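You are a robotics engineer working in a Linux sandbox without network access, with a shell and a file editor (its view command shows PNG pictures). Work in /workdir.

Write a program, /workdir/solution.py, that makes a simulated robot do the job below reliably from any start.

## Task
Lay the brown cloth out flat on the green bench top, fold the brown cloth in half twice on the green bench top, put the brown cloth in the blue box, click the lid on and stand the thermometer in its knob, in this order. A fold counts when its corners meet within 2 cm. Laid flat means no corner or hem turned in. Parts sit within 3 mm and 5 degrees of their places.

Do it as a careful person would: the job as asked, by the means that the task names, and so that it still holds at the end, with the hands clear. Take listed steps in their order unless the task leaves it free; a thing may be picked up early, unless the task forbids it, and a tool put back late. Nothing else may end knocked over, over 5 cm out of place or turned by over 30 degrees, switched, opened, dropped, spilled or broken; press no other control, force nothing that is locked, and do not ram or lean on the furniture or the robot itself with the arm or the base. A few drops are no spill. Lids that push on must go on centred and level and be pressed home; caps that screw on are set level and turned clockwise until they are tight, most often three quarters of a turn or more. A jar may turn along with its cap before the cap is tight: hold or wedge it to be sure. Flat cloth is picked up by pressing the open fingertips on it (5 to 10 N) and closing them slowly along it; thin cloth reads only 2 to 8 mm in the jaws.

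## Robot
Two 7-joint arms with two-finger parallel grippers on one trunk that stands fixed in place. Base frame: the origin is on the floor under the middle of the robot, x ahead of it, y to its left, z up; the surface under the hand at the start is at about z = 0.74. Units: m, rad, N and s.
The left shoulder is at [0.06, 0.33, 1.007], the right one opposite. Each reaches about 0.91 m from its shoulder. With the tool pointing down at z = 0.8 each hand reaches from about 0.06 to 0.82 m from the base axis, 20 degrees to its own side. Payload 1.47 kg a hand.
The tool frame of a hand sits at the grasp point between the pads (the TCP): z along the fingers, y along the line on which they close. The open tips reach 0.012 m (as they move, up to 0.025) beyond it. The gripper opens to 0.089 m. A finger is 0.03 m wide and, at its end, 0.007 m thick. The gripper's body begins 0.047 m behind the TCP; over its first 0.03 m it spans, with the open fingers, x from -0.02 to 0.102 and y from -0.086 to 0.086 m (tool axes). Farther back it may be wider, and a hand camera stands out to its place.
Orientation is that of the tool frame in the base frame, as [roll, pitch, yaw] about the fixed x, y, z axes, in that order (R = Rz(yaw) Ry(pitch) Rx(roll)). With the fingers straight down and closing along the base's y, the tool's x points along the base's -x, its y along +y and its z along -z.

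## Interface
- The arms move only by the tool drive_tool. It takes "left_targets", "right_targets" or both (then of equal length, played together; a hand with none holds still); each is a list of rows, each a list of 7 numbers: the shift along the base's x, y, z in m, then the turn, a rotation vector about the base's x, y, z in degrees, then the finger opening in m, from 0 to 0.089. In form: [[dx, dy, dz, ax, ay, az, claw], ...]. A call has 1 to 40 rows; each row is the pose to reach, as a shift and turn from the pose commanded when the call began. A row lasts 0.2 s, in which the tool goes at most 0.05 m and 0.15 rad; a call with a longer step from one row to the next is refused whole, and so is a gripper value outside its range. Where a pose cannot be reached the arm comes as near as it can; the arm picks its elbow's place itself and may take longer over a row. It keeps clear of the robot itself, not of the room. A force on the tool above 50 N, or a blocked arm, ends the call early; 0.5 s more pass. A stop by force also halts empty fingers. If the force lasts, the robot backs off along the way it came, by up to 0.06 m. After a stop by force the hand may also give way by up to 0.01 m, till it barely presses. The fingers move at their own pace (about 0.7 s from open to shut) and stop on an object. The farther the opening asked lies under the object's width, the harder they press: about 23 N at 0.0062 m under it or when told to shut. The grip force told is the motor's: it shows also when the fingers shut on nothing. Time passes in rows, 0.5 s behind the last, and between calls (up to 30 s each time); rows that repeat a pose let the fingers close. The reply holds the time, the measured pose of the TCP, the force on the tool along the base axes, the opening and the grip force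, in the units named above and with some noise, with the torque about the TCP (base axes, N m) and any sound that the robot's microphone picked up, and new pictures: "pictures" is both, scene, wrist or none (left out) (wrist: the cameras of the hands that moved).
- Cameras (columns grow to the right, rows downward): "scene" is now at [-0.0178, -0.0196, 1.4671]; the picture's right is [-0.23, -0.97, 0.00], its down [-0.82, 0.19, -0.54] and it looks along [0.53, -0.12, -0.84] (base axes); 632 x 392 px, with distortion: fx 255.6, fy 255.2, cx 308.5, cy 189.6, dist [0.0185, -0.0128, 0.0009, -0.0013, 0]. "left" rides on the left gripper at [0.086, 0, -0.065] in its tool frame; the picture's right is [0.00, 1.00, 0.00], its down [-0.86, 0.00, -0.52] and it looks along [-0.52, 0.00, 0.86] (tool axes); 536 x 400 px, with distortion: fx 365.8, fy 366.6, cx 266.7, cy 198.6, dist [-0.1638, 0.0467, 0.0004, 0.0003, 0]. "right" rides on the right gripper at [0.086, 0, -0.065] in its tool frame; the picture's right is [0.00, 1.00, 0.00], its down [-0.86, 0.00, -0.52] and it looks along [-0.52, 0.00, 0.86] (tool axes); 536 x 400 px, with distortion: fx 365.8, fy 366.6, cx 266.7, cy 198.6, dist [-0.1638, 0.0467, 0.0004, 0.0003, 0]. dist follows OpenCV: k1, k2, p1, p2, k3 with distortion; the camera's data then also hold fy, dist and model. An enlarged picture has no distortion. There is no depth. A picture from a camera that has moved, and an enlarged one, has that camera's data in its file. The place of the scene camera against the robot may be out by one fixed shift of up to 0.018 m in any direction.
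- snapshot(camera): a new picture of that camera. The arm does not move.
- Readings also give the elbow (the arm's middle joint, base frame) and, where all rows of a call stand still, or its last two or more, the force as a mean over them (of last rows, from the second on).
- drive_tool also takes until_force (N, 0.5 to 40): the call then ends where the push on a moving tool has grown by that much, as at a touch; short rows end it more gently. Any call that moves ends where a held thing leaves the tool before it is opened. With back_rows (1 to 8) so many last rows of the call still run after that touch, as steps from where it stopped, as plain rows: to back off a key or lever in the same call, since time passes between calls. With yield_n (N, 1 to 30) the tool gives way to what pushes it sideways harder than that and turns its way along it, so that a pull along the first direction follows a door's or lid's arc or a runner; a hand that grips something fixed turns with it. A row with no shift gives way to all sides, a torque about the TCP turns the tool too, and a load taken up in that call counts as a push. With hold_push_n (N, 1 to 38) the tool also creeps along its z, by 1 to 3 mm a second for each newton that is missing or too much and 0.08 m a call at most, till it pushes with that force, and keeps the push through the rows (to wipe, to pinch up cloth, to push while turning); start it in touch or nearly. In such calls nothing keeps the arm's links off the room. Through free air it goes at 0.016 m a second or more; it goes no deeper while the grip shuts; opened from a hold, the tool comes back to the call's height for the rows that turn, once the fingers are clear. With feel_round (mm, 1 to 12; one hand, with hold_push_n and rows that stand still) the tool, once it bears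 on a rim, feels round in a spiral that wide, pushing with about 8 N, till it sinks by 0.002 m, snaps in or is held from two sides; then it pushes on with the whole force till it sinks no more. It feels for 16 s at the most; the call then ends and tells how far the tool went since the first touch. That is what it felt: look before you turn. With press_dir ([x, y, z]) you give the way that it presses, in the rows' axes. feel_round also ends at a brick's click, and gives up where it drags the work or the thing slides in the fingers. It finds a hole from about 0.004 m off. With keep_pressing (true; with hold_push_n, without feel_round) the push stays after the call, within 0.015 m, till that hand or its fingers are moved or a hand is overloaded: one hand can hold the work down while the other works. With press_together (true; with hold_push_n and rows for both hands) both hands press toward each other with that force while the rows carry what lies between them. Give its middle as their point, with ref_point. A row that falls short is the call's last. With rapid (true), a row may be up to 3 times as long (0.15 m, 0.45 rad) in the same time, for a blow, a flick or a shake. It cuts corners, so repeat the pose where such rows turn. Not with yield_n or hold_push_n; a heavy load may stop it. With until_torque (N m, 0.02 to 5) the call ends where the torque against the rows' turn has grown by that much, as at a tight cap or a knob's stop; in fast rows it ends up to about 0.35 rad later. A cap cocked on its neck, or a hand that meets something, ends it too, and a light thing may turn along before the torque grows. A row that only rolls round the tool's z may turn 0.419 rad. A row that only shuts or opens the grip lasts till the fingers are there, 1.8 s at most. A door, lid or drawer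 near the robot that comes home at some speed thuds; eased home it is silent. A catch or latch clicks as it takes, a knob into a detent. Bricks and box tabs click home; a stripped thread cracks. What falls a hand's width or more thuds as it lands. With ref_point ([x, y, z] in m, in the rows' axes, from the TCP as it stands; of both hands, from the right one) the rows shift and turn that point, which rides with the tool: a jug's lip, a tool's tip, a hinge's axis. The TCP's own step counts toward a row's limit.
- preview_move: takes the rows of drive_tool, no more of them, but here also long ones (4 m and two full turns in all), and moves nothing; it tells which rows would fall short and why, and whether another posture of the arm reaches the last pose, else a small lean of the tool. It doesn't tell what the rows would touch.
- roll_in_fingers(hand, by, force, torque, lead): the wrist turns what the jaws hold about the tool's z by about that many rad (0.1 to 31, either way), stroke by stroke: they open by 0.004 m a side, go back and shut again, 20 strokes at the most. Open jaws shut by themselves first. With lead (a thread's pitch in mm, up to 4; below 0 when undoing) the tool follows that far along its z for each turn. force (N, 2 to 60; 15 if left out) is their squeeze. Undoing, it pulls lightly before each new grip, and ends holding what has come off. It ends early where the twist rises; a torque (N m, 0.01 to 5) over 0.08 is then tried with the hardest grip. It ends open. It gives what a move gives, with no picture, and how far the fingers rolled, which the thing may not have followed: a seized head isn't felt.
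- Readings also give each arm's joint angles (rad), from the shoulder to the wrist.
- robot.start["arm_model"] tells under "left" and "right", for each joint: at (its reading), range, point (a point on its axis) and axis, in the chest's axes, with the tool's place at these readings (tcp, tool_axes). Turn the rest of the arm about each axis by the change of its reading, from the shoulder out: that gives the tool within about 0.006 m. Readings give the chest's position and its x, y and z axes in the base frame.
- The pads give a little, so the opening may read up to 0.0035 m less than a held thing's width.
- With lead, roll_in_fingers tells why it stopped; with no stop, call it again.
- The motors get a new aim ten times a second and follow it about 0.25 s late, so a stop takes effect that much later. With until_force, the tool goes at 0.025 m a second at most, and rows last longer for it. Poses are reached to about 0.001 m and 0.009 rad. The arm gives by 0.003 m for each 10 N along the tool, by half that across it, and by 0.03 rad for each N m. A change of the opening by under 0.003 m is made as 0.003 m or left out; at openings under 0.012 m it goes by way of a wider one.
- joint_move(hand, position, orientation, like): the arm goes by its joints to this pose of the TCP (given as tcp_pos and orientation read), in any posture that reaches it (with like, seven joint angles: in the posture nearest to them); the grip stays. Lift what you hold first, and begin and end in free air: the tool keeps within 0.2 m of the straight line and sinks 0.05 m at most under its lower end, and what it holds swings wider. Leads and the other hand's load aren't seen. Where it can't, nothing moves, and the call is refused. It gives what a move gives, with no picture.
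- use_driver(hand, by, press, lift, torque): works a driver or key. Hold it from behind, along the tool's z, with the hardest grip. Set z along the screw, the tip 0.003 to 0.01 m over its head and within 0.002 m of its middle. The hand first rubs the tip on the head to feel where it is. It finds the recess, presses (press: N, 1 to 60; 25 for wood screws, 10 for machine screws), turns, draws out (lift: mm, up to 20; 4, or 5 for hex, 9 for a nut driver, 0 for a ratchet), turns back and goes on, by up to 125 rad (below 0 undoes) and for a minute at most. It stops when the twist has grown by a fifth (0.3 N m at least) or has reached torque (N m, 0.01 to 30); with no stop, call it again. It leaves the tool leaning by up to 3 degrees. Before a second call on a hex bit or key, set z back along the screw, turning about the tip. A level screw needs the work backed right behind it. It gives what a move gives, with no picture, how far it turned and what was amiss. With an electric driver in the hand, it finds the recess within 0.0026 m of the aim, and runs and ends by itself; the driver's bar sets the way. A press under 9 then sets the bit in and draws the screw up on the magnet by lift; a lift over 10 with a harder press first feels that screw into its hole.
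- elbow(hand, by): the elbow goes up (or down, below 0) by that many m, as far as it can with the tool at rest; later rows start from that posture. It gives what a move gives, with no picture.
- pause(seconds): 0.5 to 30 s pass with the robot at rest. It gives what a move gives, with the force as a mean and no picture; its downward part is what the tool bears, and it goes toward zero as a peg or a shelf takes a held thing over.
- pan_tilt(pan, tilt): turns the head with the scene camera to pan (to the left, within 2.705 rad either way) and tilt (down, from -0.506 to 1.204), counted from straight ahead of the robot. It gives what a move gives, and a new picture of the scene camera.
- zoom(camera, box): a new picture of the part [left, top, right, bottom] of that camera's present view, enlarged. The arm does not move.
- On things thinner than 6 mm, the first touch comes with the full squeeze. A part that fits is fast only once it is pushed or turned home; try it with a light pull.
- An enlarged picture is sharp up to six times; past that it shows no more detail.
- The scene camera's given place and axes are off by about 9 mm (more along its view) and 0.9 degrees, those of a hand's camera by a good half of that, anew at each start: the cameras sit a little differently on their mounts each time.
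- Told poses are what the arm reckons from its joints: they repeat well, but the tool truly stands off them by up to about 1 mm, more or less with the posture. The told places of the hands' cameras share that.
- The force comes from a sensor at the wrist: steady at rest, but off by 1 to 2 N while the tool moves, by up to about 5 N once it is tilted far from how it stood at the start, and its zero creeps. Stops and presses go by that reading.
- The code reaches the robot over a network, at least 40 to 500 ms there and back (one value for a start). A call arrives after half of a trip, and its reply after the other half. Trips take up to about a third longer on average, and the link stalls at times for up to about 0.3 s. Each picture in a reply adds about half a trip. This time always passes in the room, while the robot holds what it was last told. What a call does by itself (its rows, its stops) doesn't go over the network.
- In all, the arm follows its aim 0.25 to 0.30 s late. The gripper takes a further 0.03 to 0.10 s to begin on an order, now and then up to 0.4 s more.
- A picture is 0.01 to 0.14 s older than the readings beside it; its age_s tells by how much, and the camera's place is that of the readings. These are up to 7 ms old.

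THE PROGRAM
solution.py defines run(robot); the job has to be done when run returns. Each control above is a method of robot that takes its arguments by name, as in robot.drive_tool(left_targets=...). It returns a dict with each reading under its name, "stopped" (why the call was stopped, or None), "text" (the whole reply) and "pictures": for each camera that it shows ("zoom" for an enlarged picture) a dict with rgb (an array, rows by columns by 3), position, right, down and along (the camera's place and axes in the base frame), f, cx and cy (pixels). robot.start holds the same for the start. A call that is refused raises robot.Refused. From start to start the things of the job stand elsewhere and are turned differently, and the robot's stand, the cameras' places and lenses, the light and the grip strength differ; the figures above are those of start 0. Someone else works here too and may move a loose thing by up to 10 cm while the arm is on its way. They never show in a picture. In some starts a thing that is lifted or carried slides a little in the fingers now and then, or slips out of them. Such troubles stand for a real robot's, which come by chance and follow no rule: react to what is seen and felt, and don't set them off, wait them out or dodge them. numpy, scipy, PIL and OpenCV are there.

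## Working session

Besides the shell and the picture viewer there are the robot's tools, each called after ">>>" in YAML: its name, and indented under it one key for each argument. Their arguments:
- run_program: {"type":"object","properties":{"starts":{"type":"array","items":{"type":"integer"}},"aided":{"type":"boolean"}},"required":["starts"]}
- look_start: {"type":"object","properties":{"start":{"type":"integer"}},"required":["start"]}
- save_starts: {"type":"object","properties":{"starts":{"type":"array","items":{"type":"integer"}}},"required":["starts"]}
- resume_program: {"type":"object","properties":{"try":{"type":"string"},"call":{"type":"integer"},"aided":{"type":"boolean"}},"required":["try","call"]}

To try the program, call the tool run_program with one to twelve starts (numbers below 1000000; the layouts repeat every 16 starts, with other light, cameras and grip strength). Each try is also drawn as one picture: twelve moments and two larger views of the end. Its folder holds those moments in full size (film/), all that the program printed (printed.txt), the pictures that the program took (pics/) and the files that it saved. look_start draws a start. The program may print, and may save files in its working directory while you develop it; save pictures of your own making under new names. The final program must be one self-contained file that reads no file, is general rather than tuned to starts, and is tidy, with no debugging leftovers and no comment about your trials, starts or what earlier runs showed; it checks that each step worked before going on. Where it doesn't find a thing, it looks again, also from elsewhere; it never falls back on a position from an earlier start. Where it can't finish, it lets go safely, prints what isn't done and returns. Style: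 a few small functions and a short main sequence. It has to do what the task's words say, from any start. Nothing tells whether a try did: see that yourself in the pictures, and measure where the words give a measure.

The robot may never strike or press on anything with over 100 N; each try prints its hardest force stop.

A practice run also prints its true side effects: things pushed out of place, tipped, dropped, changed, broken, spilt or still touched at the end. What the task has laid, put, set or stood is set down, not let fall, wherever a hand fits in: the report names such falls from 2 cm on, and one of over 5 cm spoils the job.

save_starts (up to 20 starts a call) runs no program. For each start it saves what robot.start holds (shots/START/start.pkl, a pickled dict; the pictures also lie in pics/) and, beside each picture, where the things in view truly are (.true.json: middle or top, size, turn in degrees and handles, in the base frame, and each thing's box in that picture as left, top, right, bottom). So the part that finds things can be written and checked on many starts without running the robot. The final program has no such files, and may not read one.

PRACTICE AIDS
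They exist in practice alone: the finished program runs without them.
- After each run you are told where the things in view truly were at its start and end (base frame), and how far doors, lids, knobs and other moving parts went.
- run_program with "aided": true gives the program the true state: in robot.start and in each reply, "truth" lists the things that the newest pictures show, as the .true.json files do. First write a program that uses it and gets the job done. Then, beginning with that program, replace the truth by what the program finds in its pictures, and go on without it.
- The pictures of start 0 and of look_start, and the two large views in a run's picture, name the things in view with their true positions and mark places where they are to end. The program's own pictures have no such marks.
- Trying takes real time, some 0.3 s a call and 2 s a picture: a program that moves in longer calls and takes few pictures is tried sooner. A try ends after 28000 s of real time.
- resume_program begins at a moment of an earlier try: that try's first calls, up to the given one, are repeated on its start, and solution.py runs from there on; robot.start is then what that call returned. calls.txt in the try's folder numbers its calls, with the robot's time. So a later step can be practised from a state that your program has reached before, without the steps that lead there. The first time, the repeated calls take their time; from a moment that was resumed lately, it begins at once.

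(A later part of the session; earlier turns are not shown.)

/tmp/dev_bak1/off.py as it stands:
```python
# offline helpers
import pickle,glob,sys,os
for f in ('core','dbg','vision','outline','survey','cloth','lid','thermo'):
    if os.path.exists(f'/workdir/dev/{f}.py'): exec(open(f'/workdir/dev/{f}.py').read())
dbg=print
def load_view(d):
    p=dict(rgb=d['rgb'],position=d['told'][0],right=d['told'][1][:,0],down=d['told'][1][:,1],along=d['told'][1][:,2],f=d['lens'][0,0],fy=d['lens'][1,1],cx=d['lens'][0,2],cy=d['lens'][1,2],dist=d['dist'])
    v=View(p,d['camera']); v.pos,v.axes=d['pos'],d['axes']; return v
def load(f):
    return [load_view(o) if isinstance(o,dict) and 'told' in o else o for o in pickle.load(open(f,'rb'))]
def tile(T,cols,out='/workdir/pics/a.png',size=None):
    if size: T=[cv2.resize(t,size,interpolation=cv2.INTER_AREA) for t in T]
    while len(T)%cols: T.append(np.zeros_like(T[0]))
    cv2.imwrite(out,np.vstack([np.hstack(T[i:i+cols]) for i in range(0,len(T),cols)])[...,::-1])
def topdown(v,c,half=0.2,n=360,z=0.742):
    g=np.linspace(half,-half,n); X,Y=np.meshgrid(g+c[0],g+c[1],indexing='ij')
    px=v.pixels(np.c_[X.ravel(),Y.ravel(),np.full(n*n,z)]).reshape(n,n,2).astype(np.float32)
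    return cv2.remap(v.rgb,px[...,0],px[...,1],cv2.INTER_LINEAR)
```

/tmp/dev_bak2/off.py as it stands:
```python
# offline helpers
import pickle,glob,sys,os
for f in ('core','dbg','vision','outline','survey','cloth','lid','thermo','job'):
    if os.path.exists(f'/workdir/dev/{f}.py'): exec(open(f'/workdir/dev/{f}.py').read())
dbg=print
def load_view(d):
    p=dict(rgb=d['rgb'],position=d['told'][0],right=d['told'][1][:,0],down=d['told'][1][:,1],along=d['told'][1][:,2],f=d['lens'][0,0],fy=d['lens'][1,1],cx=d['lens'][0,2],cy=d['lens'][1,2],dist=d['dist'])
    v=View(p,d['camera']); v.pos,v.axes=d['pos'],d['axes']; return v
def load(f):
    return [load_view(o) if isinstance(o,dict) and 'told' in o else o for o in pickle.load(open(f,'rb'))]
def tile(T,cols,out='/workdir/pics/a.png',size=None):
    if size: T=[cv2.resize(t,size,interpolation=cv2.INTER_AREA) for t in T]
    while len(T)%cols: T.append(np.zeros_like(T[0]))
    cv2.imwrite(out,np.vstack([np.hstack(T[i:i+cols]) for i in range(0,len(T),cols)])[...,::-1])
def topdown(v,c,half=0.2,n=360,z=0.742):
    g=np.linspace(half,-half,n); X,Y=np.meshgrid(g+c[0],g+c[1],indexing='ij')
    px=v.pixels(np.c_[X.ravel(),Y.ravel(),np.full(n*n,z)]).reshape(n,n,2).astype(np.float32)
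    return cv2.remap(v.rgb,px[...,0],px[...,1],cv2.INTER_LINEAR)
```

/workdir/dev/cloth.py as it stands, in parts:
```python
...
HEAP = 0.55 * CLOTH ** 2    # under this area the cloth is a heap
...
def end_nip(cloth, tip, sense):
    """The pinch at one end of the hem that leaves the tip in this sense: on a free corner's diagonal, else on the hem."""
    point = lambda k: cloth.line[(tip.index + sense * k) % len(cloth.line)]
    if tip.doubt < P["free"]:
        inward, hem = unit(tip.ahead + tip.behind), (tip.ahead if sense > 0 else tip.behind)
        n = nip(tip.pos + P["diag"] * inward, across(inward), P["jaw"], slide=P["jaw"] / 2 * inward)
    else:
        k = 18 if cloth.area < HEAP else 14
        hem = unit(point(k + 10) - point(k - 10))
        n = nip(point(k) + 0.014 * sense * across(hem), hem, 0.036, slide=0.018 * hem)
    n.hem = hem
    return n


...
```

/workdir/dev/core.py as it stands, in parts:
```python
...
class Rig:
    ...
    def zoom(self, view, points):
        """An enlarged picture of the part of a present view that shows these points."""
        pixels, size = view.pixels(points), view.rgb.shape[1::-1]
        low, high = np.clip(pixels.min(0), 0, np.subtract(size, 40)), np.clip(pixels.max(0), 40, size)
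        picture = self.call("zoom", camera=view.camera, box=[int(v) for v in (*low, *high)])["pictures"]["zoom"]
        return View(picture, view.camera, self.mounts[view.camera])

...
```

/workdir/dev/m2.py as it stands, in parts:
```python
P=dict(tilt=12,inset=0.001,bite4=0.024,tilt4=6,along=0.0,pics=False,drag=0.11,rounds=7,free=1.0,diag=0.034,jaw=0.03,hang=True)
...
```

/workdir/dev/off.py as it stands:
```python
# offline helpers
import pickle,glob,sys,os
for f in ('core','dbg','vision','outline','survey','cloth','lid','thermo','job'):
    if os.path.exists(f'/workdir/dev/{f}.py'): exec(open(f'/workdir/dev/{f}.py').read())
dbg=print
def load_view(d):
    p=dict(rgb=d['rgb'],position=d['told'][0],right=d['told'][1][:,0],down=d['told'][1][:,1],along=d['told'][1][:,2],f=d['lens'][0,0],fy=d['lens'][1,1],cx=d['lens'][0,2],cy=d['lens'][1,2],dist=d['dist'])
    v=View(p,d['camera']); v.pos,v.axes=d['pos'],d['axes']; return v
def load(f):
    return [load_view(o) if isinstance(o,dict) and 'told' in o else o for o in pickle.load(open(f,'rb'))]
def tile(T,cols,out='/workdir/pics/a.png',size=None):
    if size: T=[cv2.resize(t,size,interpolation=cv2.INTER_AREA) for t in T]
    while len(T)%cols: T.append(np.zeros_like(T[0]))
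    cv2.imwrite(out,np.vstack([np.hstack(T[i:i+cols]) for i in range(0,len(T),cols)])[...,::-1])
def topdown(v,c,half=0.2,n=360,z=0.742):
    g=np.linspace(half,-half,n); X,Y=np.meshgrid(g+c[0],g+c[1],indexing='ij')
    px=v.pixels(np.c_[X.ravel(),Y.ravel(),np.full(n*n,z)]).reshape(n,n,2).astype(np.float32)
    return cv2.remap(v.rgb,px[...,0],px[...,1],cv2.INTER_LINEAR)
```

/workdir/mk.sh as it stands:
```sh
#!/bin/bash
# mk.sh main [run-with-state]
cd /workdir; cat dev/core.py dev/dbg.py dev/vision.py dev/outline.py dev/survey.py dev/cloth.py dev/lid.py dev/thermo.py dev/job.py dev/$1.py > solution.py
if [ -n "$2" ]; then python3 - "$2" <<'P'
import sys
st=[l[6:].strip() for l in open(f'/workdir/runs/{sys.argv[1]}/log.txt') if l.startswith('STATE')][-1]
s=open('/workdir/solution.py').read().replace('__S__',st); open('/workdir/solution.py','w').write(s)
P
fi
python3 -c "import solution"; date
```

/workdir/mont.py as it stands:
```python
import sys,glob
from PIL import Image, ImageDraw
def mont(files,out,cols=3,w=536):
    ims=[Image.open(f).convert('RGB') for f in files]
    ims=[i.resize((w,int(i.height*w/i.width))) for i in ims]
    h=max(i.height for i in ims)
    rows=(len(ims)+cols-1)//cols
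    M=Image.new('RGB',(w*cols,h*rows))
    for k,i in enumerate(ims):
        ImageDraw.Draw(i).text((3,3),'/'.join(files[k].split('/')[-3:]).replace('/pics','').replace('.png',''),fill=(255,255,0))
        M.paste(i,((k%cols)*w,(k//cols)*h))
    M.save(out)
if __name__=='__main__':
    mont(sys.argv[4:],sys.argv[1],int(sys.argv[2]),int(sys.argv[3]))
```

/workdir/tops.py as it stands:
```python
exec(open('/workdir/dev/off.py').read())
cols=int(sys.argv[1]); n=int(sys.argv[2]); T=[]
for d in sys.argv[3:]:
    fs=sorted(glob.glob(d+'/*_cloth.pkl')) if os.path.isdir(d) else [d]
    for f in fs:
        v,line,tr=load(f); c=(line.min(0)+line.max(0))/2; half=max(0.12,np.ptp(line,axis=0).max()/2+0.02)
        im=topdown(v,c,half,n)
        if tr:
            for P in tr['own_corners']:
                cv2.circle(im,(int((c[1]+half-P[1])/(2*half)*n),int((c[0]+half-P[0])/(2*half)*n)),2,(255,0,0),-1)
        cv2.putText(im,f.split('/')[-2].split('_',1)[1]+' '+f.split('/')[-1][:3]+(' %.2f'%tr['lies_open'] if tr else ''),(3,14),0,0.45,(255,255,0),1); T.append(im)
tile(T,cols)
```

View /workdir/pics/a.png

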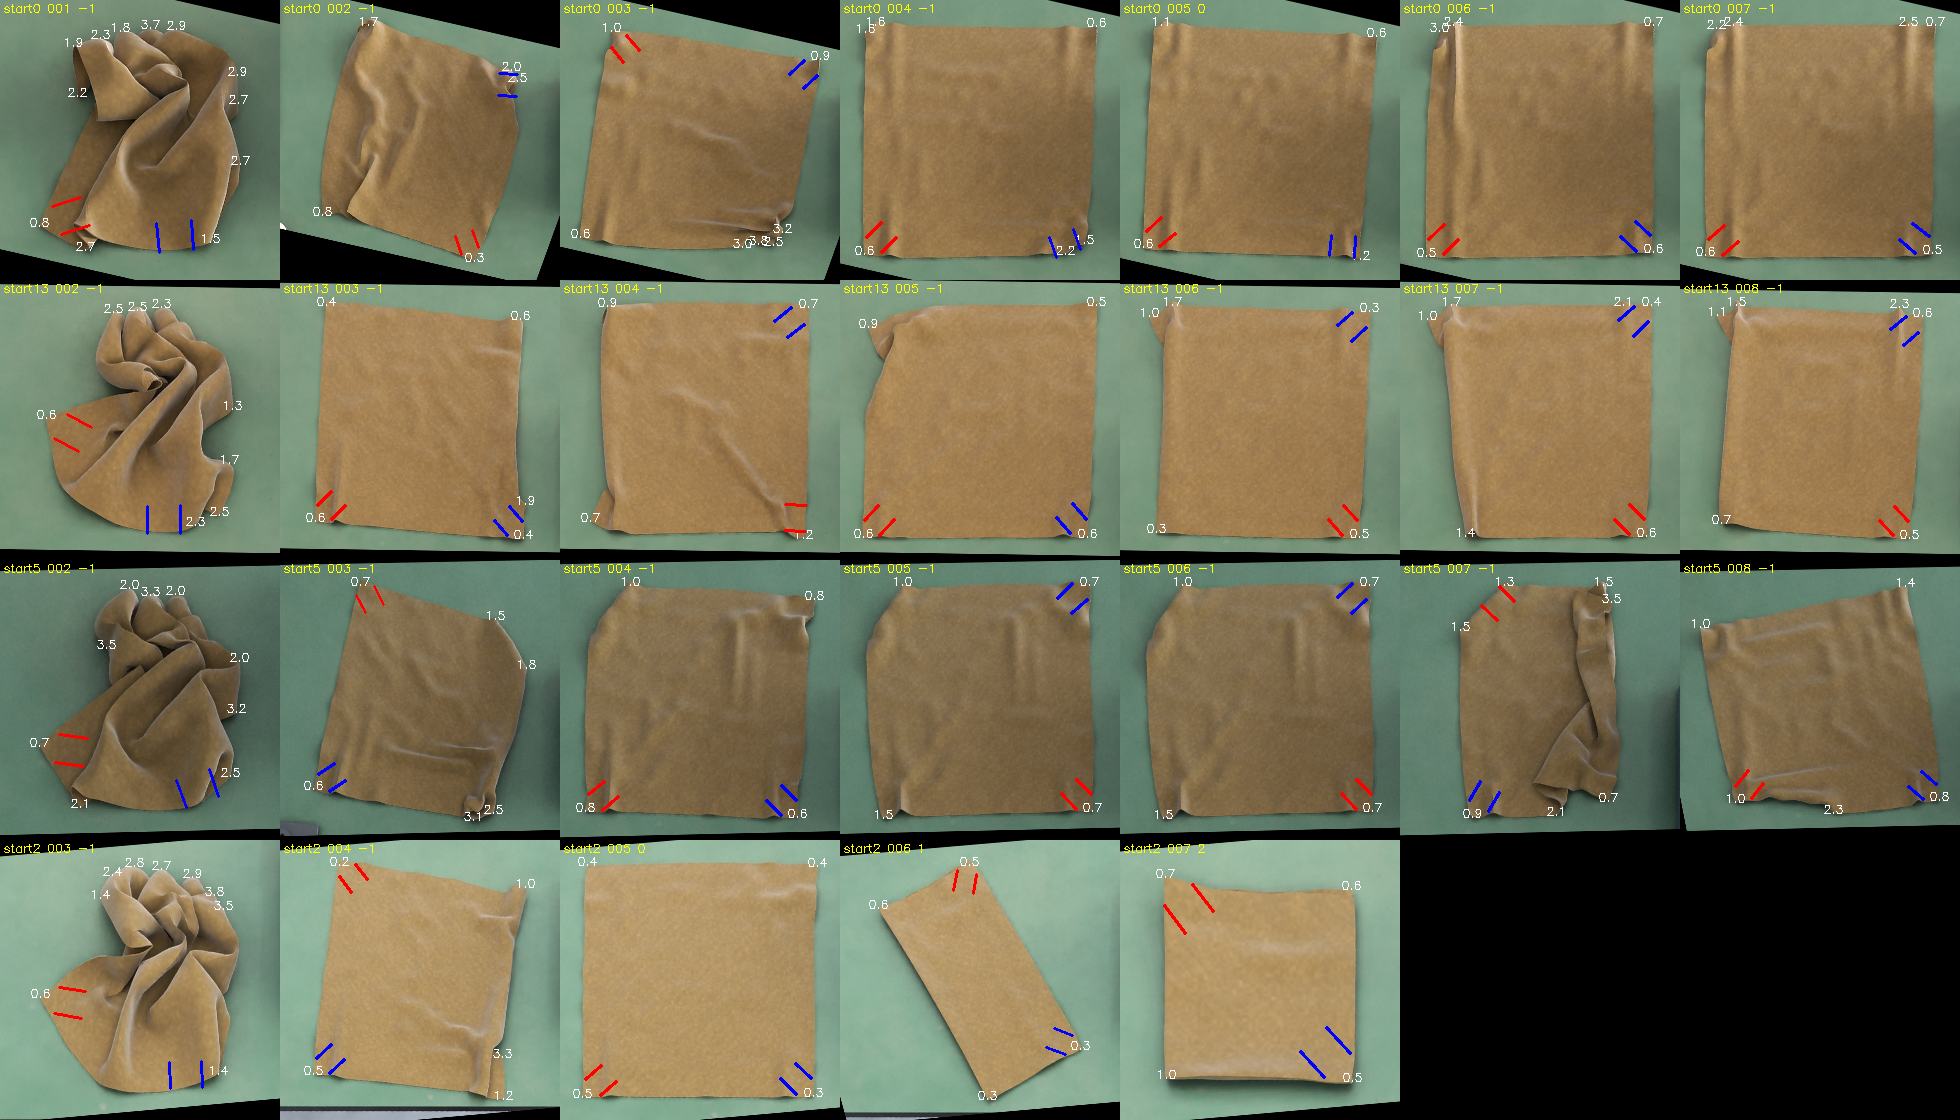

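```bash
cd /workdir && python3 - <<'E'
s=open('dev/cloth.py').read()
s=s.replace('''    if tip.doubt < P["free"]:''','''    if cloth.area > HEAP and tip.doubt < 1.5 and abs(tip.ahead @ tip.behind) < 0.45:''')
s=s.replace("k = 18 if cloth.area < HEAP else 14","k = (20 if tip.doubt > 1 else 16) if cloth.area < HEAP else 14")
open('dev/cloth.py','w').write(s)
E
./mk.sh m2
cat > st.sh <<'E'
#!/bin/bash
for d in /workdir/runs/$1_*; do echo == $d; grep -E "${2:-STAGE|FAILED|DONE|TRUE cloth  |LOST|pressed|sunk|TAKE|half|smooth \[}" $d/log.txt | sed -e 's/np.float64//g; s/array//g; s/TRUE cloth  \[.*\]\] /T /; s/, /,/g' | cut -c1-${3:-170}; done
E
chmod +x st.sh
```

```text
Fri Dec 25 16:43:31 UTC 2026
```

>>> run_program:
  starts: [0,5,8,13]
  aided: true

```text
start 0: the program ran to its end; ended at 206 s after 113 calls; force stops 0; side effects: none; picture: runs/024_start0/film.png
truly, at the start (base frame, m): brown cloth middle [0.44, -0.105, 0.758], its own corners [[0.477, -0.031, 0.741], [0.545, -0.1, 0.742], [0.331, -0.171, 0.741], [0.345, 0.009, 0.742]], 33% lying open; green bench top top [0.6, -0.1, 0.74], turned -90.0 degrees; blue box top [0.47, -0.425, 0.798], turned -90.0 degrees; thermometer middle [0.311, 0.16, 0.76], turned 68.0 degrees; white lid middle [0.599, 0.144, 0.76], turned 70.0 degrees; blue box middle [0.47, -0.425, 0.791], turned -90.0 degrees; thermometer stand middle [0.33, 0.225, 0.758], turned -90.0 degrees
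truly, at the end (base frame, m): brown cloth middle [0.51, -0.069, 0.742], its own corners [[0.346, 0.093, 0.741], [0.664, 0.091, 0.754], [0.675, -0.226, 0.744], [0.352, -0.233, 0.741]], 98% lying open; green bench top top [0.6, -0.1, 0.74], turned -90.0 degrees; blue box top [0.47, -0.425, 0.798], turned -90.0 degrees; thermometer middle [0.311, 0.16, 0.76], turned 68.0 degrees; white lid middle [0.6, 0.284, 0.76], turned 90.0 degrees; blue box middle [0.47, -0.425, 0.791], turned -90.0 degrees; thermometer stand middle [0.33, 0.225, 0.758], turned -90.0 degrees

start 5: the program ran to its end; ended at 261 s after 143 calls; force stops 0; side effects: none; picture: runs/024_start5/film.png
truly, at the start (base frame, m): brown cloth middle [0.443, -0.038, 0.755], its own corners [[0.5, 0.003, 0.741], [0.547, -0.057, 0.749], [0.336, -0.086, 0.741], [0.395, 0.085, 0.742]], 30% lying open; green bench top top [0.6, 0.0, 0.74], turned -90.0 degrees; blue box top [0.47, -0.325, 0.798], turned -90.0 degrees; thermometer middle [0.325, 0.114, 0.76], turned 130.0 degrees; white lid middle [0.54, 0.387, 0.76], turned 111.0 degrees; thermometer stand middle [0.309, 0.218, 0.758], turned -95.0 degrees; blue box middle [0.47, -0.325, 0.791], turned -90.0 degrees
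truly, at the end (base frame, m): brown cloth middle [0.546, 0.034, 0.743], its own corners [[0.385, 0.19, 0.746], [0.705, 0.182, 0.754], [0.636, -0.101, 0.741], [0.401, -0.129, 0.741]], 88% lying open; green bench top top [0.6, 0.0, 0.74], turned -90.0 degrees; blue box top [0.47, -0.325, 0.798], turned -90.0 degrees; thermometer middle [0.325, 0.333, 0.76], turned 50.0 degrees; white lid middle [0.541, 0.387, 0.76], turned 99.0 degrees; blue box middle [0.47, -0.325, 0.791], turned -90.0 degrees; thermometer stand middle [0.309, 0.218, 0.758], turned -95.0 degrees

start 8: the program ran to its end; ended at 272 s after 135 calls; force stops 0; side effects: none; picture: runs/024_start8/film.png
truly, at the start (base frame, m): brown cloth middle [0.397, 0.034, 0.757], its own corners [[0.457, 0.062, 0.741], [0.497, -0.005, 0.743], [0.279, 0.01, 0.741], [0.369, 0.16, 0.742]], 31% lying open; green bench top top [0.55, 0.05, 0.74], turned -90.0 degrees; blue box top [0.42, -0.275, 0.798], turned -90.0 degrees; thermometer middle [0.298, 0.465, 0.76], turned 0.0 degrees; white lid middle [0.584, 0.379, 0.76], turned -17.0 degrees; blue box middle [0.42, -0.275, 0.791], turned -90.0 degrees; thermometer stand middle [0.28, 0.375, 0.758], turned -90.0 degrees
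truly, at the end (base frame, m): brown cloth middle [0.58, 0.004, 0.748], its own corners [[0.671, -0.025, 0.745], [0.678, -0.001, 0.776], [0.409, -0.142, 0.759], [0.632, 0.049, 0.741]], 31% lying open; green bench top top [0.55, 0.05, 0.74], turned -90.0 degrees; blue box top [0.42, -0.275, 0.798], turned -90.0 degrees; thermometer middle [0.298, 0.465, 0.76], turned 0.0 degrees; white lid middle [0.585, 0.44, 0.76], turned 0.0 degrees; thermometer stand middle [0.28, 0.375, 0.758], turned -90.0 degrees; blue box middle [0.42, -0.275, 0.791], turned -90.0 degrees

start 13: the program ran to its end; ended at 262 s after 154 calls; force stops 0; side effects: none; picture: runs/024_start13/film.png
truly, at the start (base frame, m): brown cloth middle [0.411, 0.014, 0.757], its own corners [[0.463, 0.066, 0.741], [0.521, 0.007, 0.744], [0.296, -0.057, 0.741], [0.404, 0.133, 0.742]], 33% lying open; green bench top top [0.55, 0.0, 0.74], turned -90.0 degrees; blue box top [0.42, -0.325, 0.798], turned -90.0 degrees; thermometer middle [0.254, 0.176, 0.76], turned -153.0 degrees; white lid middle [0.499, 0.33, 0.76], turned -118.0 degrees; blue box middle [0.42, -0.325, 0.791], turned -90.0 degrees; thermometer stand middle [0.28, 0.325, 0.758], turned -90.0 degrees
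truly, at the end (base frame, m): brown cloth middle [0.51, 0.036, 0.741], its own corners [[0.345, 0.195, 0.742], [0.67, 0.2, 0.741], [0.671, -0.125, 0.743], [0.352, -0.127, 0.744]], 99% lying open; green bench top top [0.55, 0.0, 0.74], turned -90.0 degrees; blue box top [0.42, -0.325, 0.798], turned -90.0 degrees; thermometer middle [0.295, 0.434, 0.76], turned 128.0 degrees; white lid middle [0.555, 0.393, 0.76], turned -90.0 degrees; blue box middle [0.42, -0.325, 0.791], turned -90.0 degrees; thermometer stand middle [0.28, 0.325, 0.758], turned -90.0 degrees
Trouble: the knob does not look as it should
```

```bash
cd /workdir; ./st.sh 024; grep -h -A3 PREVIEW runs/024_start5/log.txt | cut -c1-500 | head -12; python3 tops.py 5 380 runs/024_*
```

```text
== /workdir/runs/024_start0
DONE survey real 41
DONE make_room real 85
   T 0.33 0.8 d [96,225,180,137,202,227]
STAGE False real 87
   TAKE {'left': (([ 0.3391,-0.0243]),0.036,27),'right': (([ 0.3316,-0.1269]),0.036,-3)} [-1.  0.]
half 0.09631539545483193
   T 0.16 1.077 d [237,191,196,227,311,287]
   smooth [(4.0),(2.1)]
   T 0.82 0.772 d [256,273,273,319,441,345]
STAGE False real 308
FAILED no hem of the cloth can be reached
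   T 0.82 0.772 d [256,273,273,319,441,345]
STAGE False real 319
   TAKE {'left': (([0.6573,0.0409]),0.03,102),'right': (([0.3956,0.0853]),0.036,93)} [-1.  0.]
half 0.13015160718831137
   T 0.12 1.072 d [247,310,246,289,395,381]
   smooth [(3.6),(5.3)]
   T 0.91 0.762 d [321,320,275,322,445,430]
STAGE False real 466
   TAKE {'right': (([ 0.6216,-0.2234]),0.03,15),'left': (([0.6531,0.045 ]),0.03,8)} [1. 0.]
half 0.12910739853816872
   T 0.15 1.067 d [276,299,276,292,410,398]
   smooth [(2.8),(3.9)]
   T 0.98 0.754 d [318,317,323,326,458,449]
STAGE False real 646
== /workdir/runs/024_start13
DONE survey real 36
FAILED the knob does not look as it should
DONE make_room real 134
   T 0.33 0.795 d [82,233,218,89,207,171]
STAGE False real 136
   TAKE {'left': (([0.3734,0.1129]),0.036,80),'right': (([0.2921,0.0081]),0.036,1)} [-1.  0.]
half 0.0999635984797548
   T 0.14 1.08 d [266,216,221,227,329,324]
   smooth [(2.9),(3.4)]
   T 0.86 0.763 d [254,305,308,326,443,398]
STAGE False real 312
   TAKE {'left': (([0.6744,0.1321]),0.03,94),'right': (([0.3933,0.1593]),0.03,92)} [-1.  0.]
half 0.13694302373015163
   T 0.12 1.065 d [268,320,250,310,421,395]
   smooth [(3.2),(4.8)]
   T 0.97 0.751 d [322,321,314,321,453,450]
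STAGE True real 474
   TAKE {'right': (([ 0.6502,-0.1118]),0.03,-7),'left': (([0.6457,0.1628]),0.03,-1)} [1. 0.]
half 0.13029842894130336
   T 0.17 1.071 d [290,302,287,321,428,422]
   smooth [(4.1),(3.0)]
   T 0.98 0.749 d [319,323,322,323,456,455]
STAGE True real 617
   TAKE {'left': (([0.3806,0.1877]),0.03,6),'right': (([ 0.3633,-0.085 ]),0.03,9)} [-1.  0.]
half 0.13011995553471806
   T 0.15 1.071 d [248,300,272,307,407,393]
   smooth [(2.7),(3.7)]
   T 0.99 0.749 d [325,325,319,322,456,456]
STAGE True real 774
== /workdir/runs/024_start5
DONE survey real 40
DONE make_room real 115
   T 0.3 0.789 d [76,213,180,133,186,208]
STAGE False real 116
   TAKE {'left': (([0.3745,0.0561]),0.036,57),'right': (([ 0.3464,-0.079 ]),0.036,-29)} [-1.  0.]
half 0.10955072037214195
   T 0.13 1.098 d [177,111,235,257,262,264]
   smooth [(2.7),(5.7)]
   T 0.77 0.781 d [258,157,295,322,374,333]
STAGE False real 304
   TAKE {'left': (([0.4185,0.1603]),0.03,1),'right': (([ 0.4662,-0.0838]),0.036,-93)} [-1.  0.]
half 0.13046931551748597
   T 0.13 1.073 d [218,97,293,271,213,325]
   smooth [(3.2),(8.0)]
   T 0.62 0.781 d [238,15,294,320,229,308]
STAGE False real 479
   TAKE {'left': (([0.4103,0.1285]),0.03,23),'right': (([ 0.3999,-0.1307]),0.03,21)} [-1.  0.]
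half 0.14486602695843673
   T 0.18 1.074 d [176,82,294,289,131,348]
   smooth [(3.7),(4.9)]
   T 0.63 0.768 d [237,90,292,317,196,382]
STAGE False real 641
   TAKE {'left': (([0.6311,0.0385]),0.03,111),'right': (([0.3838,0.1469]),0.03,117)} [-1.  0.]
half 0.12958921145076624
   T 0.14 1.073 d [264,284,243,299,380,383]
   smooth [(3.6),(3.5)]
   T 0.88 0.765 d [320,291,236,319,384,435]
STAGE False real 815
== /workdir/runs/024_start8
DONE survey real 48
DONE make_room real 87
   T 0.31 0.8 d [78,218,174,131,185,208]
STAGE False real 89
   TAKE {'left': (([0.3434,0.1337]),0.036,66),'right': (([0.2923,0.0088]),0.036,-25)} [-1.  0.]
half 0.09938745674830989
   T 0.11 1.079 d [279,139,157,236,231,294]
   smooth [(6.8),(4.4)]
   T 0.66 0.768 d [252,147,229,264,202,373]
STAGE False real 424
   TAKE {'right': (([ 0.57 ,-0.052]),0.03,20),'left': (([0.6462,0.1692]),0.03,9)} [1. 0.]
LOST
   T 0.15 1.066 d [223,298,234,279,359,377]
   smooth [(3.8),(4.0)]
   T 0.9 0.756 d [234,323,314,291,374,441]
STAGE False real 552
   TAKE {'left': (([0.3845,0.2354]),0.03,-7),'right': (([ 0.3718,-0.0297]),0.03,1)} [-1.  0.]
half 0.14562039090561557
   T 0.13 1.069 d [158,284,278,158,299,130]
   smooth [(0.1),(3.4)]
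   T 0.31 0.779 d [37,305,297,74,283,79]
STAGE False real 673
   TAKE {'right': (([ 0.7192,-0.1035]),0.036,19),'left': (([ 0.6886,-0.0216]),0.036,-21)} [1. 0.]
FAILED the fingers do not catch the cloth
   T 0.31 0.776 d [39,304,294,83,287,76]
STAGE False real 851
   PREVIEW ['stopped', 'text', 'left hand would fall short', 'right hand would fall short', 'truth', 'pictures'] left hand would fall short: row 9 (row 9: the arm would meet the other arm; short by 0.034 m and 0.0 rad; no clear posture reaches the last pose from here; it does with the tool turned by [-0.07, -0.244, 0.0] rad about the base axes)
right hand would fall short: row 9 (row 9: the arm would meet the other arm; short by 0.016 m and 0.0 rad; another posture of the arm reaches the last pose)
   PREVIEW ['stopped', 'text', 'every row is in reach', 'truth', 'pictures'] every row is in reach
   TAKE {'left': (array([0.4185, 0.1603]), 0.03, 1), 'right': (array([ 0.4662, -0.0838]), 0.036, -93)} [-1.  0.]
[81] go<hover<spread_once  t=126.2 | l [0.4191, 0.1593, 0.8039] y132 l[0, 0] F[-0.5, -0.2, -0.2] w0.0296 | r [0.4654, -0.0836, 0.8048] y-87 l[0, 0] F[-0.4, -1.1, -0.2] w0.0359
[82] look<hover<spread_once snapshot t=126.2 taken
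--
   PREVIEW ['stopped', 'text', 'right hand would fall short', 'truth', 'pictures'] right hand would fall short: row 8 (row 8: joint 1 at its end (1 is at the shoulder); short by 0.102 m and 0.0 rad; no clear posture reaches the last pose from here; it does with the tool turned by [0.209, -0.157, 0.0] rad about the base axes)
   PREVIEW ['stopped', 'text', 'every row is in reach', 'truth', 'pictures'] every row is in reach
   TAKE {'left': (array([0.4103, 0.1285]), 0.03, 23), 'right': (array([ 0.3999, -0.1307]), 0.03, 21)} [-1.  0.]
[103] go<hover<spread_once  t=171.1 | l [0.4098, 0.1273, 0.8045] y108 l[0, 0] F[-0.5, 0.0, -0.4] w0.0296 | r [0.4005, -0.1301, 0.8051] y-162 l[0, 0] F[-0.1, -0.3, -0.3] w0.0296
[104] look<hover<spread_once snapshot t=171.1 taken
```

View /workdir/pics/a.png

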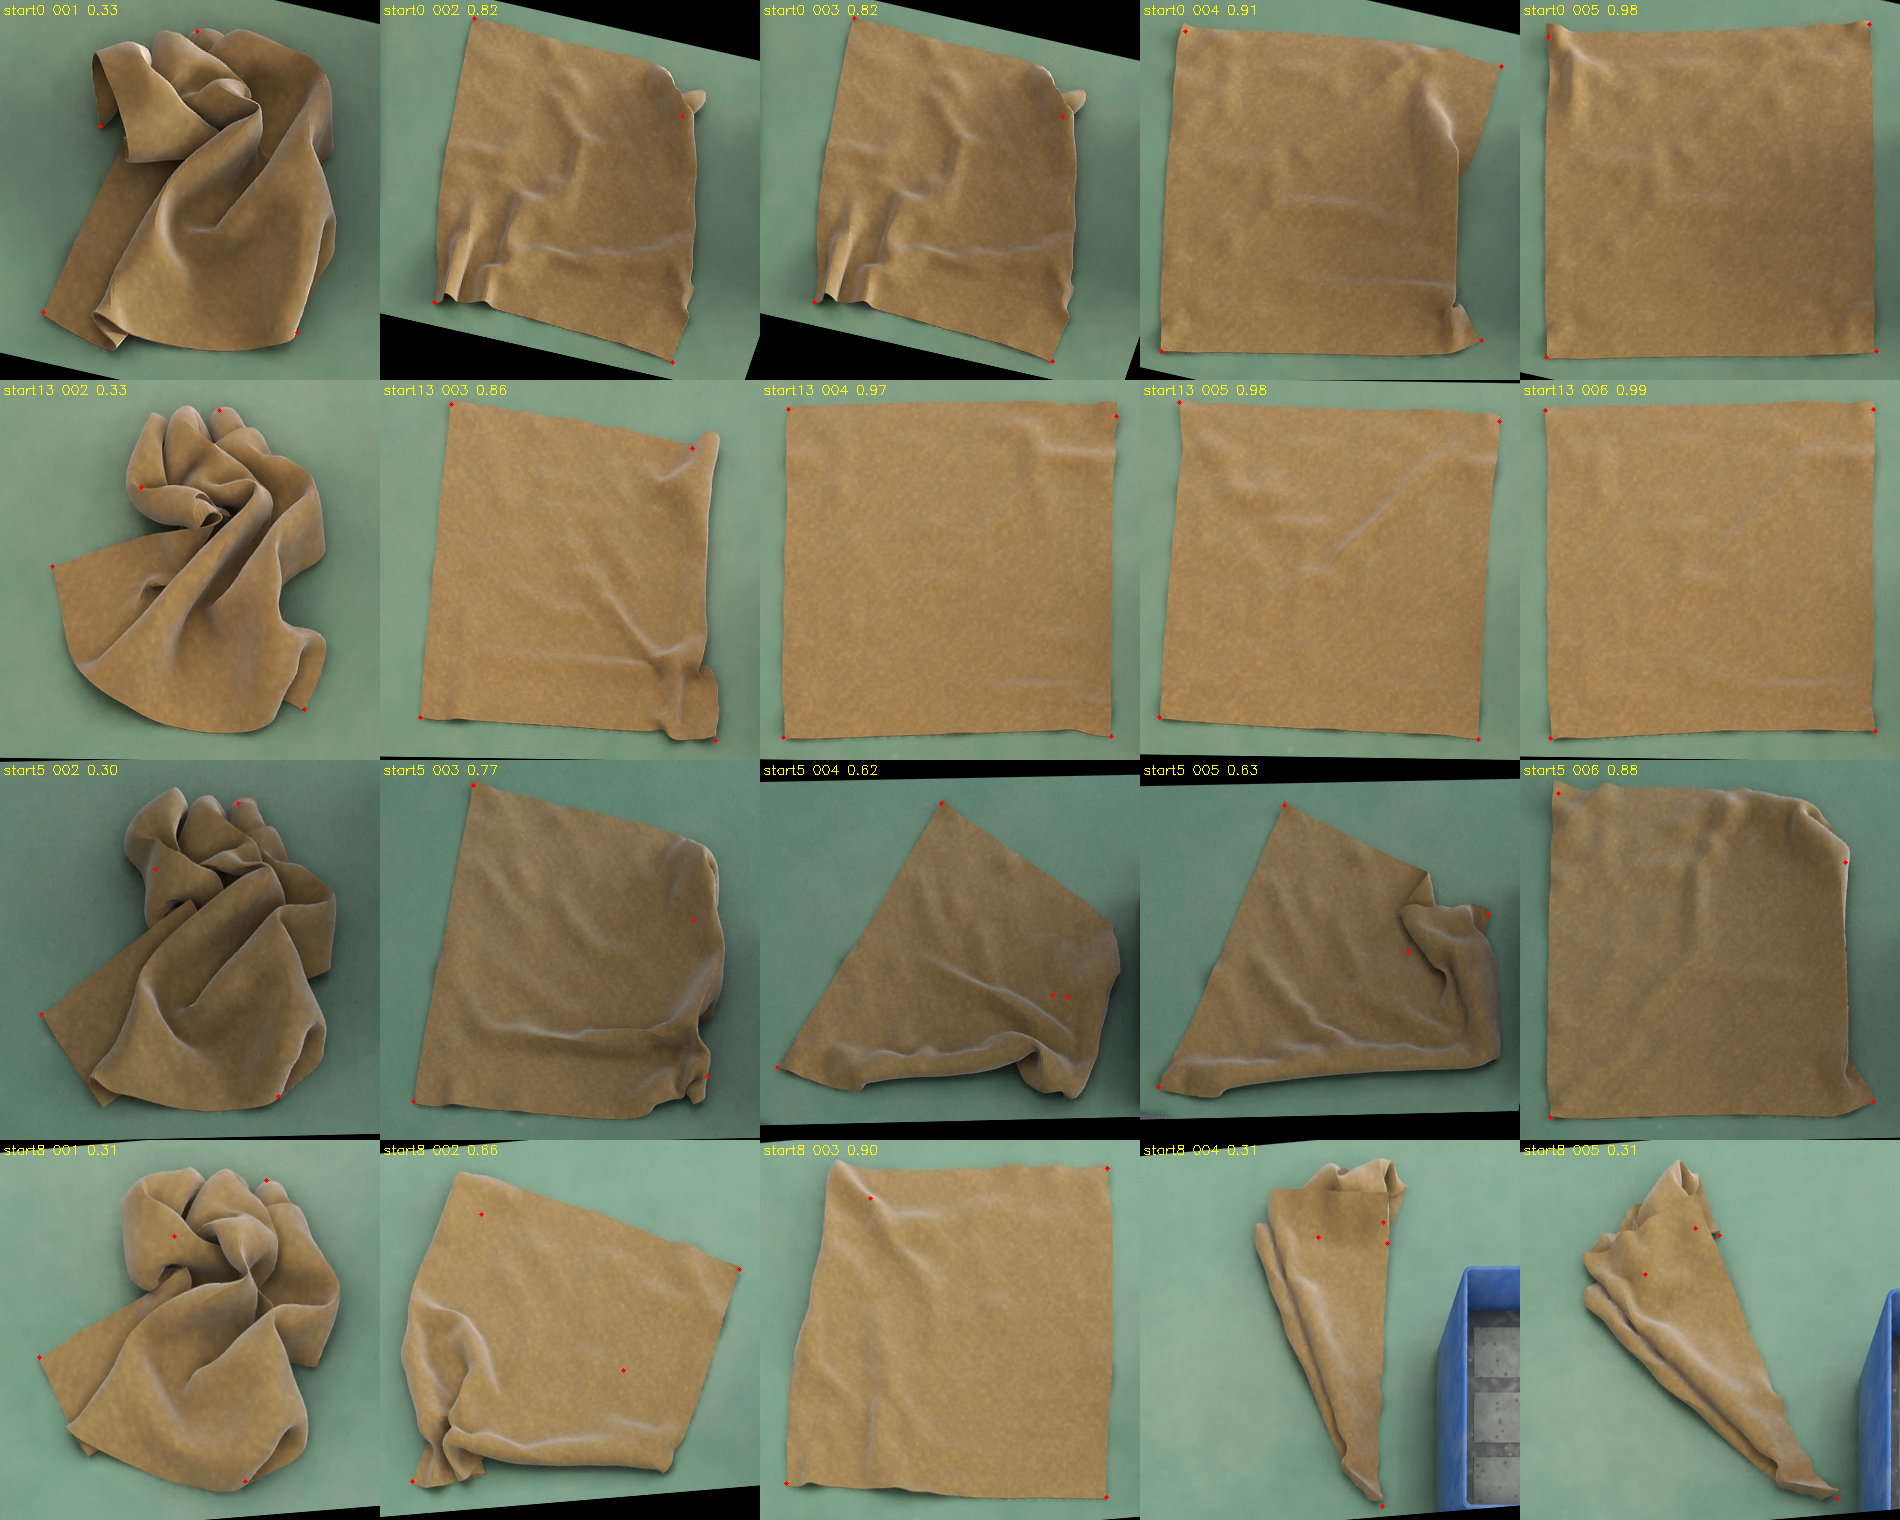

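```bash
cd /workdir && grep -hE "press<pinch|pinch<spread|tauten|through<l|TAKE|PREVIEW" runs/024_start8/log.txt | sed -e 's/np.float64//g; s/array//g; s/, /,/g' | cut -c1-200; grep -h "^\[.*\] pinch<spread" runs/024_start{0,13,5}/log.txt | grep -o "w0[.0-9]*" | tr '\n' ' '; grep -h -A1 PREVIEW runs/024_start0/log.txt | grep short | cut -c1-330; python3 mont.py pics/a.png 4 480 $(for d in runs/024_start8 runs/024_start13; do python3 - $d <<'E'
import sys,glob,cv2,json
for f in sorted(glob.glob(sys.argv[1]+'/pics/*zoom.png')):
    j=json.load(open(f[:-4]+'.json')); im=cv2.imread(f)
    dark=(im.max(2)<45).mean()
    if dark>0.004 and int(f.split('/')[-1][:3])>40: print(f)
E
done)
```

```text
   TAKE {'left': (([0.3434,0.1337]),0.036,66),'right': (([0.2923,0.0088]),0.036,-25)} [-1.  0.]
[43] go<pinch<spread_once  t=60.0 | l [0.3432,0.1335,0.7705] y113 l[0,0] F[-0.1,0.1,0.3] w0.0357
[44] press<pinch<spread_once  t=62.2 | l [0.3443,0.1332,0.7677] y113 l[0,0] F[-1.1,0.9,8.1] w0.036
[45] press<pinch<spread_once  t=65.9 | l [0.329,0.1258,0.7673] y113 l[0,0] F[0.9,2.0,9.2] w0.0
[46] pinch<spread_once  t=67.3 | l [0.3268,0.1269,0.7833] y113 l[0,0] F[-0.1,-0.1,0.1] w0.0
[47] go<pinch<spread_once  t=68.8 | l [0.344,0.1336,0.7704] y113 l[0,0] F[-0.3,-0.2,0.2] w0.0437
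[48] press<pinch<spread_once  t=71.0 | l [0.3432,0.1319,0.7661] y113 l[0,0] F[-2.1,0.3,9.5] w0.0443
[49] press<pinch<spread_once  t=74.7 | l [0.3304,0.1249,0.7677] y113 l[1,0] F[1.8,0.9,10.2] w0.0
[50] pinch<spread_once  t=76.0 | l [0.3268,0.1269,0.7829] y113 l[0,0] F[0.0,-0.1,-0.2] w0.0 stopped in row 3 (left hand): the held thing left the tool; the commanded pose is now the measured one
[51] go<pinch<spread_once  t=77.5 | l [0.3434,0.1337,0.7695] y113 l[0,0] F[-0.1,0.2,0.0] w0.0524
[52] press<pinch<spread_once  t=80.2 | l [0.3452,0.1322,0.7634] y113 l[0,0] F[-0.5,0.5,10.2] w0.0527
[53] press<pinch<spread_once  t=84.0 | l [0.3298,0.1253,0.7675] y114 l[1,0] F[1.9,0.9,10.0] w0.004
[54] pinch<spread_once  t=85.4 | l [0.3266,0.1269,0.7824] y114 l[0,0] F[0.0,-0.3,-0.1] w0.0037
[57] go<pinch<spread_once  t=92.4 | r [0.2927,0.0073,0.7692] y10 l[0,0] F[0.6,-0.2,0.2] w0.036
[58] press<pinch<spread_once  t=94.6 | r [0.2934,0.0103,0.7651] y10 l[0,1] F[-0.3,0.4,7.4] w0.0363
[59] press<pinch<spread_once  t=98.3 | r [0.2865,0.0259,0.7658] y10 l[0,0] F[1.6,-1.0,7.6] w0.0
[60] pinch<spread_once  t=99.7 | r [0.2852,0.0245,0.7819] y10 l[0,0] F[0.3,0.2,0.2] w0.0
[61] go<pinch<spread_once  t=101.2 | r [0.2919,0.0081,0.7694] y10 l[0,0] F[0.1,-0.3,0.1] w0.044
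[62] press<pinch<spread_once  t=103.3 | r [0.2926,0.011,0.7643] y10 l[0,1] F[-1.4,0.5,9.5] w0.045
[63] press<pinch<spread_once  t=107.1 | r [0.2868,0.0262,0.7661] y10 l[1,0] F[1.5,-1.7,9.1] w0.0019
[64] pinch<spread_once  t=108.4 | r [0.2841,0.0243,0.7806] y10 l[0,0] F[0.6,-0.2,0.0] w0.0019
[65] go<through<lift  t=115.8 | l [0.7455,0.1727,1.0787] y180 l[23,-5] F[-0.2,-0.8,0.0] w0.0037 | r [0.7411,-0.0072,1.0746] y-15 l[34,16] F[0.1,0.9,-0.6] w0.0019
[66] tauten<hang_and_lay<spread_once  t=117.7 | l [0.7456,0.1878,1.0772] y180 l[22,-5] F[-0.4,-3.2,0.0] w0.0037 | r [0.7413,-0.023,1.0743] y-15 l[32,15] F[0.0,3.2,-0.7] w0.0019 stopped in row 6 (left 
[69] go<through<lay  t=124.3 | l [0.3867,0.1838,0.7732] y181 l[0,0] F[-0.1,-1.2,0.6] w0.0037 | r [0.3846,-0.0158,0.7736] y-15 l[0,0] F[0.5,1.1,0.5] w0.0019
   PREVIEW ['stopped','text','every row is in reach','truth','pictures'] every row is in reach
   TAKE {'right': (([ 0.57 ,-0.052]),0.03,20),'left': (([0.6462,0.1692]),0.03,9)} [1. 0.]
[78] go<pinch<spread_once  t=139.1 | l [0.6459,0.1681,0.7708] y30 l[0,0] F[-0.2,0.2,0.3] w0.0304 | r [0.5701,-0.0521,0.7707] y-63 l[0,0] F[0.6,0.4,0.2] w0.0301
[79] press<pinch<spread_once  t=141.3 | l [0.6466,0.168,0.767] y30 l[0,0] F[-1.3,0.6,7.6] w0.0304 | r [0.5714,-0.0513,0.7666] y-63 l[0,0] F[-0.5,-1.0,8.0] w0.0304
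[80] press<pinch<spread_once  t=145.0 | l [0.6359,0.1618,0.7666] y30 l[0,0] F[1.0,0.5,7.3] w0.0037 | r [0.5666,-0.0388,0.7663] y-63 l[0,0] F[1.3,-1.7,7.4] w0.0015
[81] pinch<spread_once  t=146.4 | l [0.6324,0.1614,0.7809] y30 l[0,0] F[-0.4,-0.1,-0.1] w0.0037 | r [0.5635,-0.0383,0.7815] y-63 l[0,0] F[0.4,0.1,0.2] w0.0015
[82] go<through<lift  t=153.1 | l [0.2458,0.1882,1.0798] y39 l[0,0] F[-0.3,0.1,-0.1] w0.0037 | r [0.245,-0.0196,1.0795] y-43 l[0,0] F[0.3,-0.1,0.5] w0.0012
[85] go<through<lay  t=159.9 | l [0.635,0.1872,0.7731] y40 l[0,0] F[-0.4,0.2,0.2] w0.0037 | r [0.6346,-0.0181,0.7718] y-42 l[0,0] F[0.5,0.1,0.5] w0.0015
   PREVIEW ['stopped','text','every row is in reach','truth','pictures'] every row is in reach
   TAKE {'left': (([0.3845,0.2354]),0.03,-7),'right': (([ 0.3718,-0.0297]),0.03,1)} [-1.  0.]
[95] go<pinch<spread_once  t=179.2 | l [0.3848,0.2364,0.7702] y138 l[0,0] F[-0.3,-0.2,0.4] w0.0295 | r [0.3714,-0.0298,0.7705] y-136 l[0,0] F[0.3,0.2,0.3] w0.0301
[96] press<pinch<spread_once  t=181.4 | l [0.3865,0.2356,0.7664] y138 l[0,0] F[-1.4,-0.1,7.5] w0.0301 | r [0.3729,-0.0286,0.7665] y-136 l[0,0] F[-1.3,-1.0,8.3] w0.0301
[97] press<pinch<spread_once  t=185.1 | l [0.3976,0.2262,0.7661] y139 l[0,0] F[-1.1,1.1,7.7] w0.0015 | r [0.3833,-0.0189,0.7662] y-136 l[1,0] F[-0.5,-1.9,8.0] w0.0019
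[98] pinch<spread_once  t=186.5 | l [0.3961,0.2265,0.7829] y139 l[0,0] F[-0.6,-0.2,0.3] w0.0015 | r [0.382,-0.0194,0.7826] y-136 l[0,0] F[0.4,-0.1,0.3] w0.0019
[99] go<through<lift  t=194.0 | l [0.7562,0.207,1.078] y131 l[24,-4] F[-0.3,-0.4,0.0] w0.0015 | r [0.7501,-0.0415,1.0743] y-135 l[33,13] F[0.2,0.1,-0.7] w0.0019
[100] tauten<hang_and_lay<spread_once  t=195.9 | l [0.7567,0.2336,1.0774] y131 l[23,-4] F[-0.2,-0.7,0.4] w0.0 | r [0.7517,-0.0681,1.0752] y-134 l[32,12] F[0.2,0.6,-0.9] w0.0019 stopped in row 6 (left 
[103] go<through<lay  t=202.7 | l [0.3856,0.2301,0.7723] y131 l[0,0] F[-0.7,-0.2,0.3] w0.0 | r [0.3827,-0.0607,0.7723] y-134 l[0,0] F[0.1,-0.2,0.3] w0.0019
   PREVIEW ['stopped','text','left hand would fall short','truth','pictures'] left hand would fall short: row 8 (row 8: joint 7 at its end (1 is at the shoulder); short by 0.022 m and 0.0 rad; another
   TAKE {'right': (([ 0.7192,-0.1035]),0.036,19),'left': (([ 0.6886,-0.0216]),0.036,-21)} [1. 0.]
[112] go<pinch<spread_once  t=218.9 | l [0.6886,-0.0217,0.7685] y22 l[0,0] F[-0.3,-0.3,0.8] w0.036
[113] press<pinch<spread_once  t=221.1 | l [0.6889,-0.0214,0.7672] y22 l[0,0] F[-1.6,-0.4,8.6] w0.0363
[114] press<pinch<spread_once  t=223.2 | l [0.691,-0.0275,0.768] y21 l[0,0] F[-0.1,1.2,7.6] w0.0177 left hand SHORT: row 7 (row 7: the arm is stretched; short by 0.001 m and 0.0 rad)
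[115] pinch<spread_once  t=224.7 | l [0.6897,-0.0277,0.7812] y21 l[0,0] F[-0.6,-0.2,0.1] w0.0037
[118] go<pinch<spread_once  t=233.4 | r [0.7193,-0.1032,0.7696] y-199 l[0,0] F[0.4,0.1,0.6] w0.036
[119] press<pinch<spread_once  t=235.5 | r [0.7198,-0.103,0.7645] y-199 l[0,0] F[-2.1,-1.1,8.0] w0.036
[120] press<pinch<spread_once  t=239.3 | r [0.7261,-0.0878,0.7646] y-199 l[0,0] F[-1.9,-4.4,8.3] w0.0
[121] pinch<spread_once  t=240.8 | r [0.7252,-0.0863,0.7797] y-199 l[0,0] F[0.5,0.2,0.1] w0.0
[122] go<pinch<spread_once  t=242.3 | r [0.7193,-0.1031,0.7706] y-200 l[0,0] F[0.5,0.3,0.6] w0.044
[123] press<pinch<spread_once  t=244.5 | r [0.7199,-0.1023,0.7637] y-200 l[0,0] F[-3.6,-0.7,10.1] w0.0443
[124] press<pinch<spread_once  t=246.5 | r [0.7234,-0.0975,0.7654] y-200 l[0,0] F[-0.1,-0.5,1.5] w0.0195 stopped in row 7 (right hand): the held thing left the tool; the commanded pose is now the meas
[125] pinch<spread_once  t=248.0 | r [0.7231,-0.0977,0.7853] y-200 l[0,0] F[0.4,0.1,0.1] w0.0
[126] go<pinch<spread_once  t=249.4 | r [0.7189,-0.1043,0.7702] y-200 l[0,0] F[0.3,-0.2,0.4] w0.0524
[127] press<pinch<spread_once  t=252.1 | r [0.721,-0.1039,0.7639] y-200 l[0,0] F[-2.1,-1.4,11.1] w0.0437
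[128] press<pinch<spread_once  t=255.8 | r [0.7268,-0.0893,0.7645] y-200 l[0,0] F[-2.8,-5.2,10.5] w0.0
[129] pinch<spread_once  t=257.2 | r [0.7247,-0.0869,0.7762] y-200 l[0,0] F[0.1,-0.1,0.2] w0.0
w0.0 w0.0034 w0.0023 w0.0015 w0.0027 w0.0008 w0.0023 w0.0027 w0.0023 w0.0023 w0.0021 w0.0013 w0.0023 w0.0013 w0.0023 w0.0023 w0.0023 w0.0013 w0.0023 w0.0023 w0.0023 w0.0 w0.0031 w0.0023 w0.0013 w0.0023 w0.0023 w0.0021 w0.0008 w0.0023    PREVIEW ['stopped', 'text', 'left hand would fall short', 'truth', 'pictures'] left hand would fall short: row 9 (row 9: the arm is stretched; short by 0.012 m and 0.0 rad; no clear posture reaches the last pose from here; it does with the tool turned by [-0.227, -0.14, 0.0] rad about the base axes)
   PREVIEW ['stopped', 'text', 'left hand would fall short', 'truth', 'pictures'] left hand would fall short: row 9 (row 9: the arm would meet the other arm; short by 0.05 m and 0.0 rad; another posture of the arm reaches the last pose)
   PREVIEW ['stopped', 'text', 'right hand would fall short', 'truth', 'pictures'] right hand would fall short: row 8 (row 8: the arm is stretched; short by 0.069 m and 0.017 rad; no clear posture reaches the last pose from here; it does with the tool turned by [0.506, -0.122, 0.017] rad about the base axes)
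   PREVIEW ['stopped', 'text', 'left hand would fall short', 'truth', 'pictures'] left hand would fall short: row 7, 9 (row 7: the arm is stretched; short by 0.009 m and 0.017 rad; no clear posture reaches the last pose from here; it does with the tool turned by [-0.122, -0.227, 0.017] rad about the base axes)
   PREVIEW ['stopped', 'text', 'left hand would fall short', 'truth', 'pictures'] left hand would fall short: row 8 (row 8: the arm is stretched; short by 0.006 m and 0.0 rad; no clear posture reaches the last pose from here; it does with the tool turned by [-0.227, -0.14, 0.0] rad about the base axes)
   PREVIEW ['stopped', 'text', 'right hand would fall short', 'truth', 'pictures'] right hand would fall short: row 8 (row 8: the arm is stretched; short by 0.069 m and 0.017 rad; no clear posture reaches the last pose from here; it does with the tool turned by [0.506, -0.122, 0.017] rad about the base axes)
```

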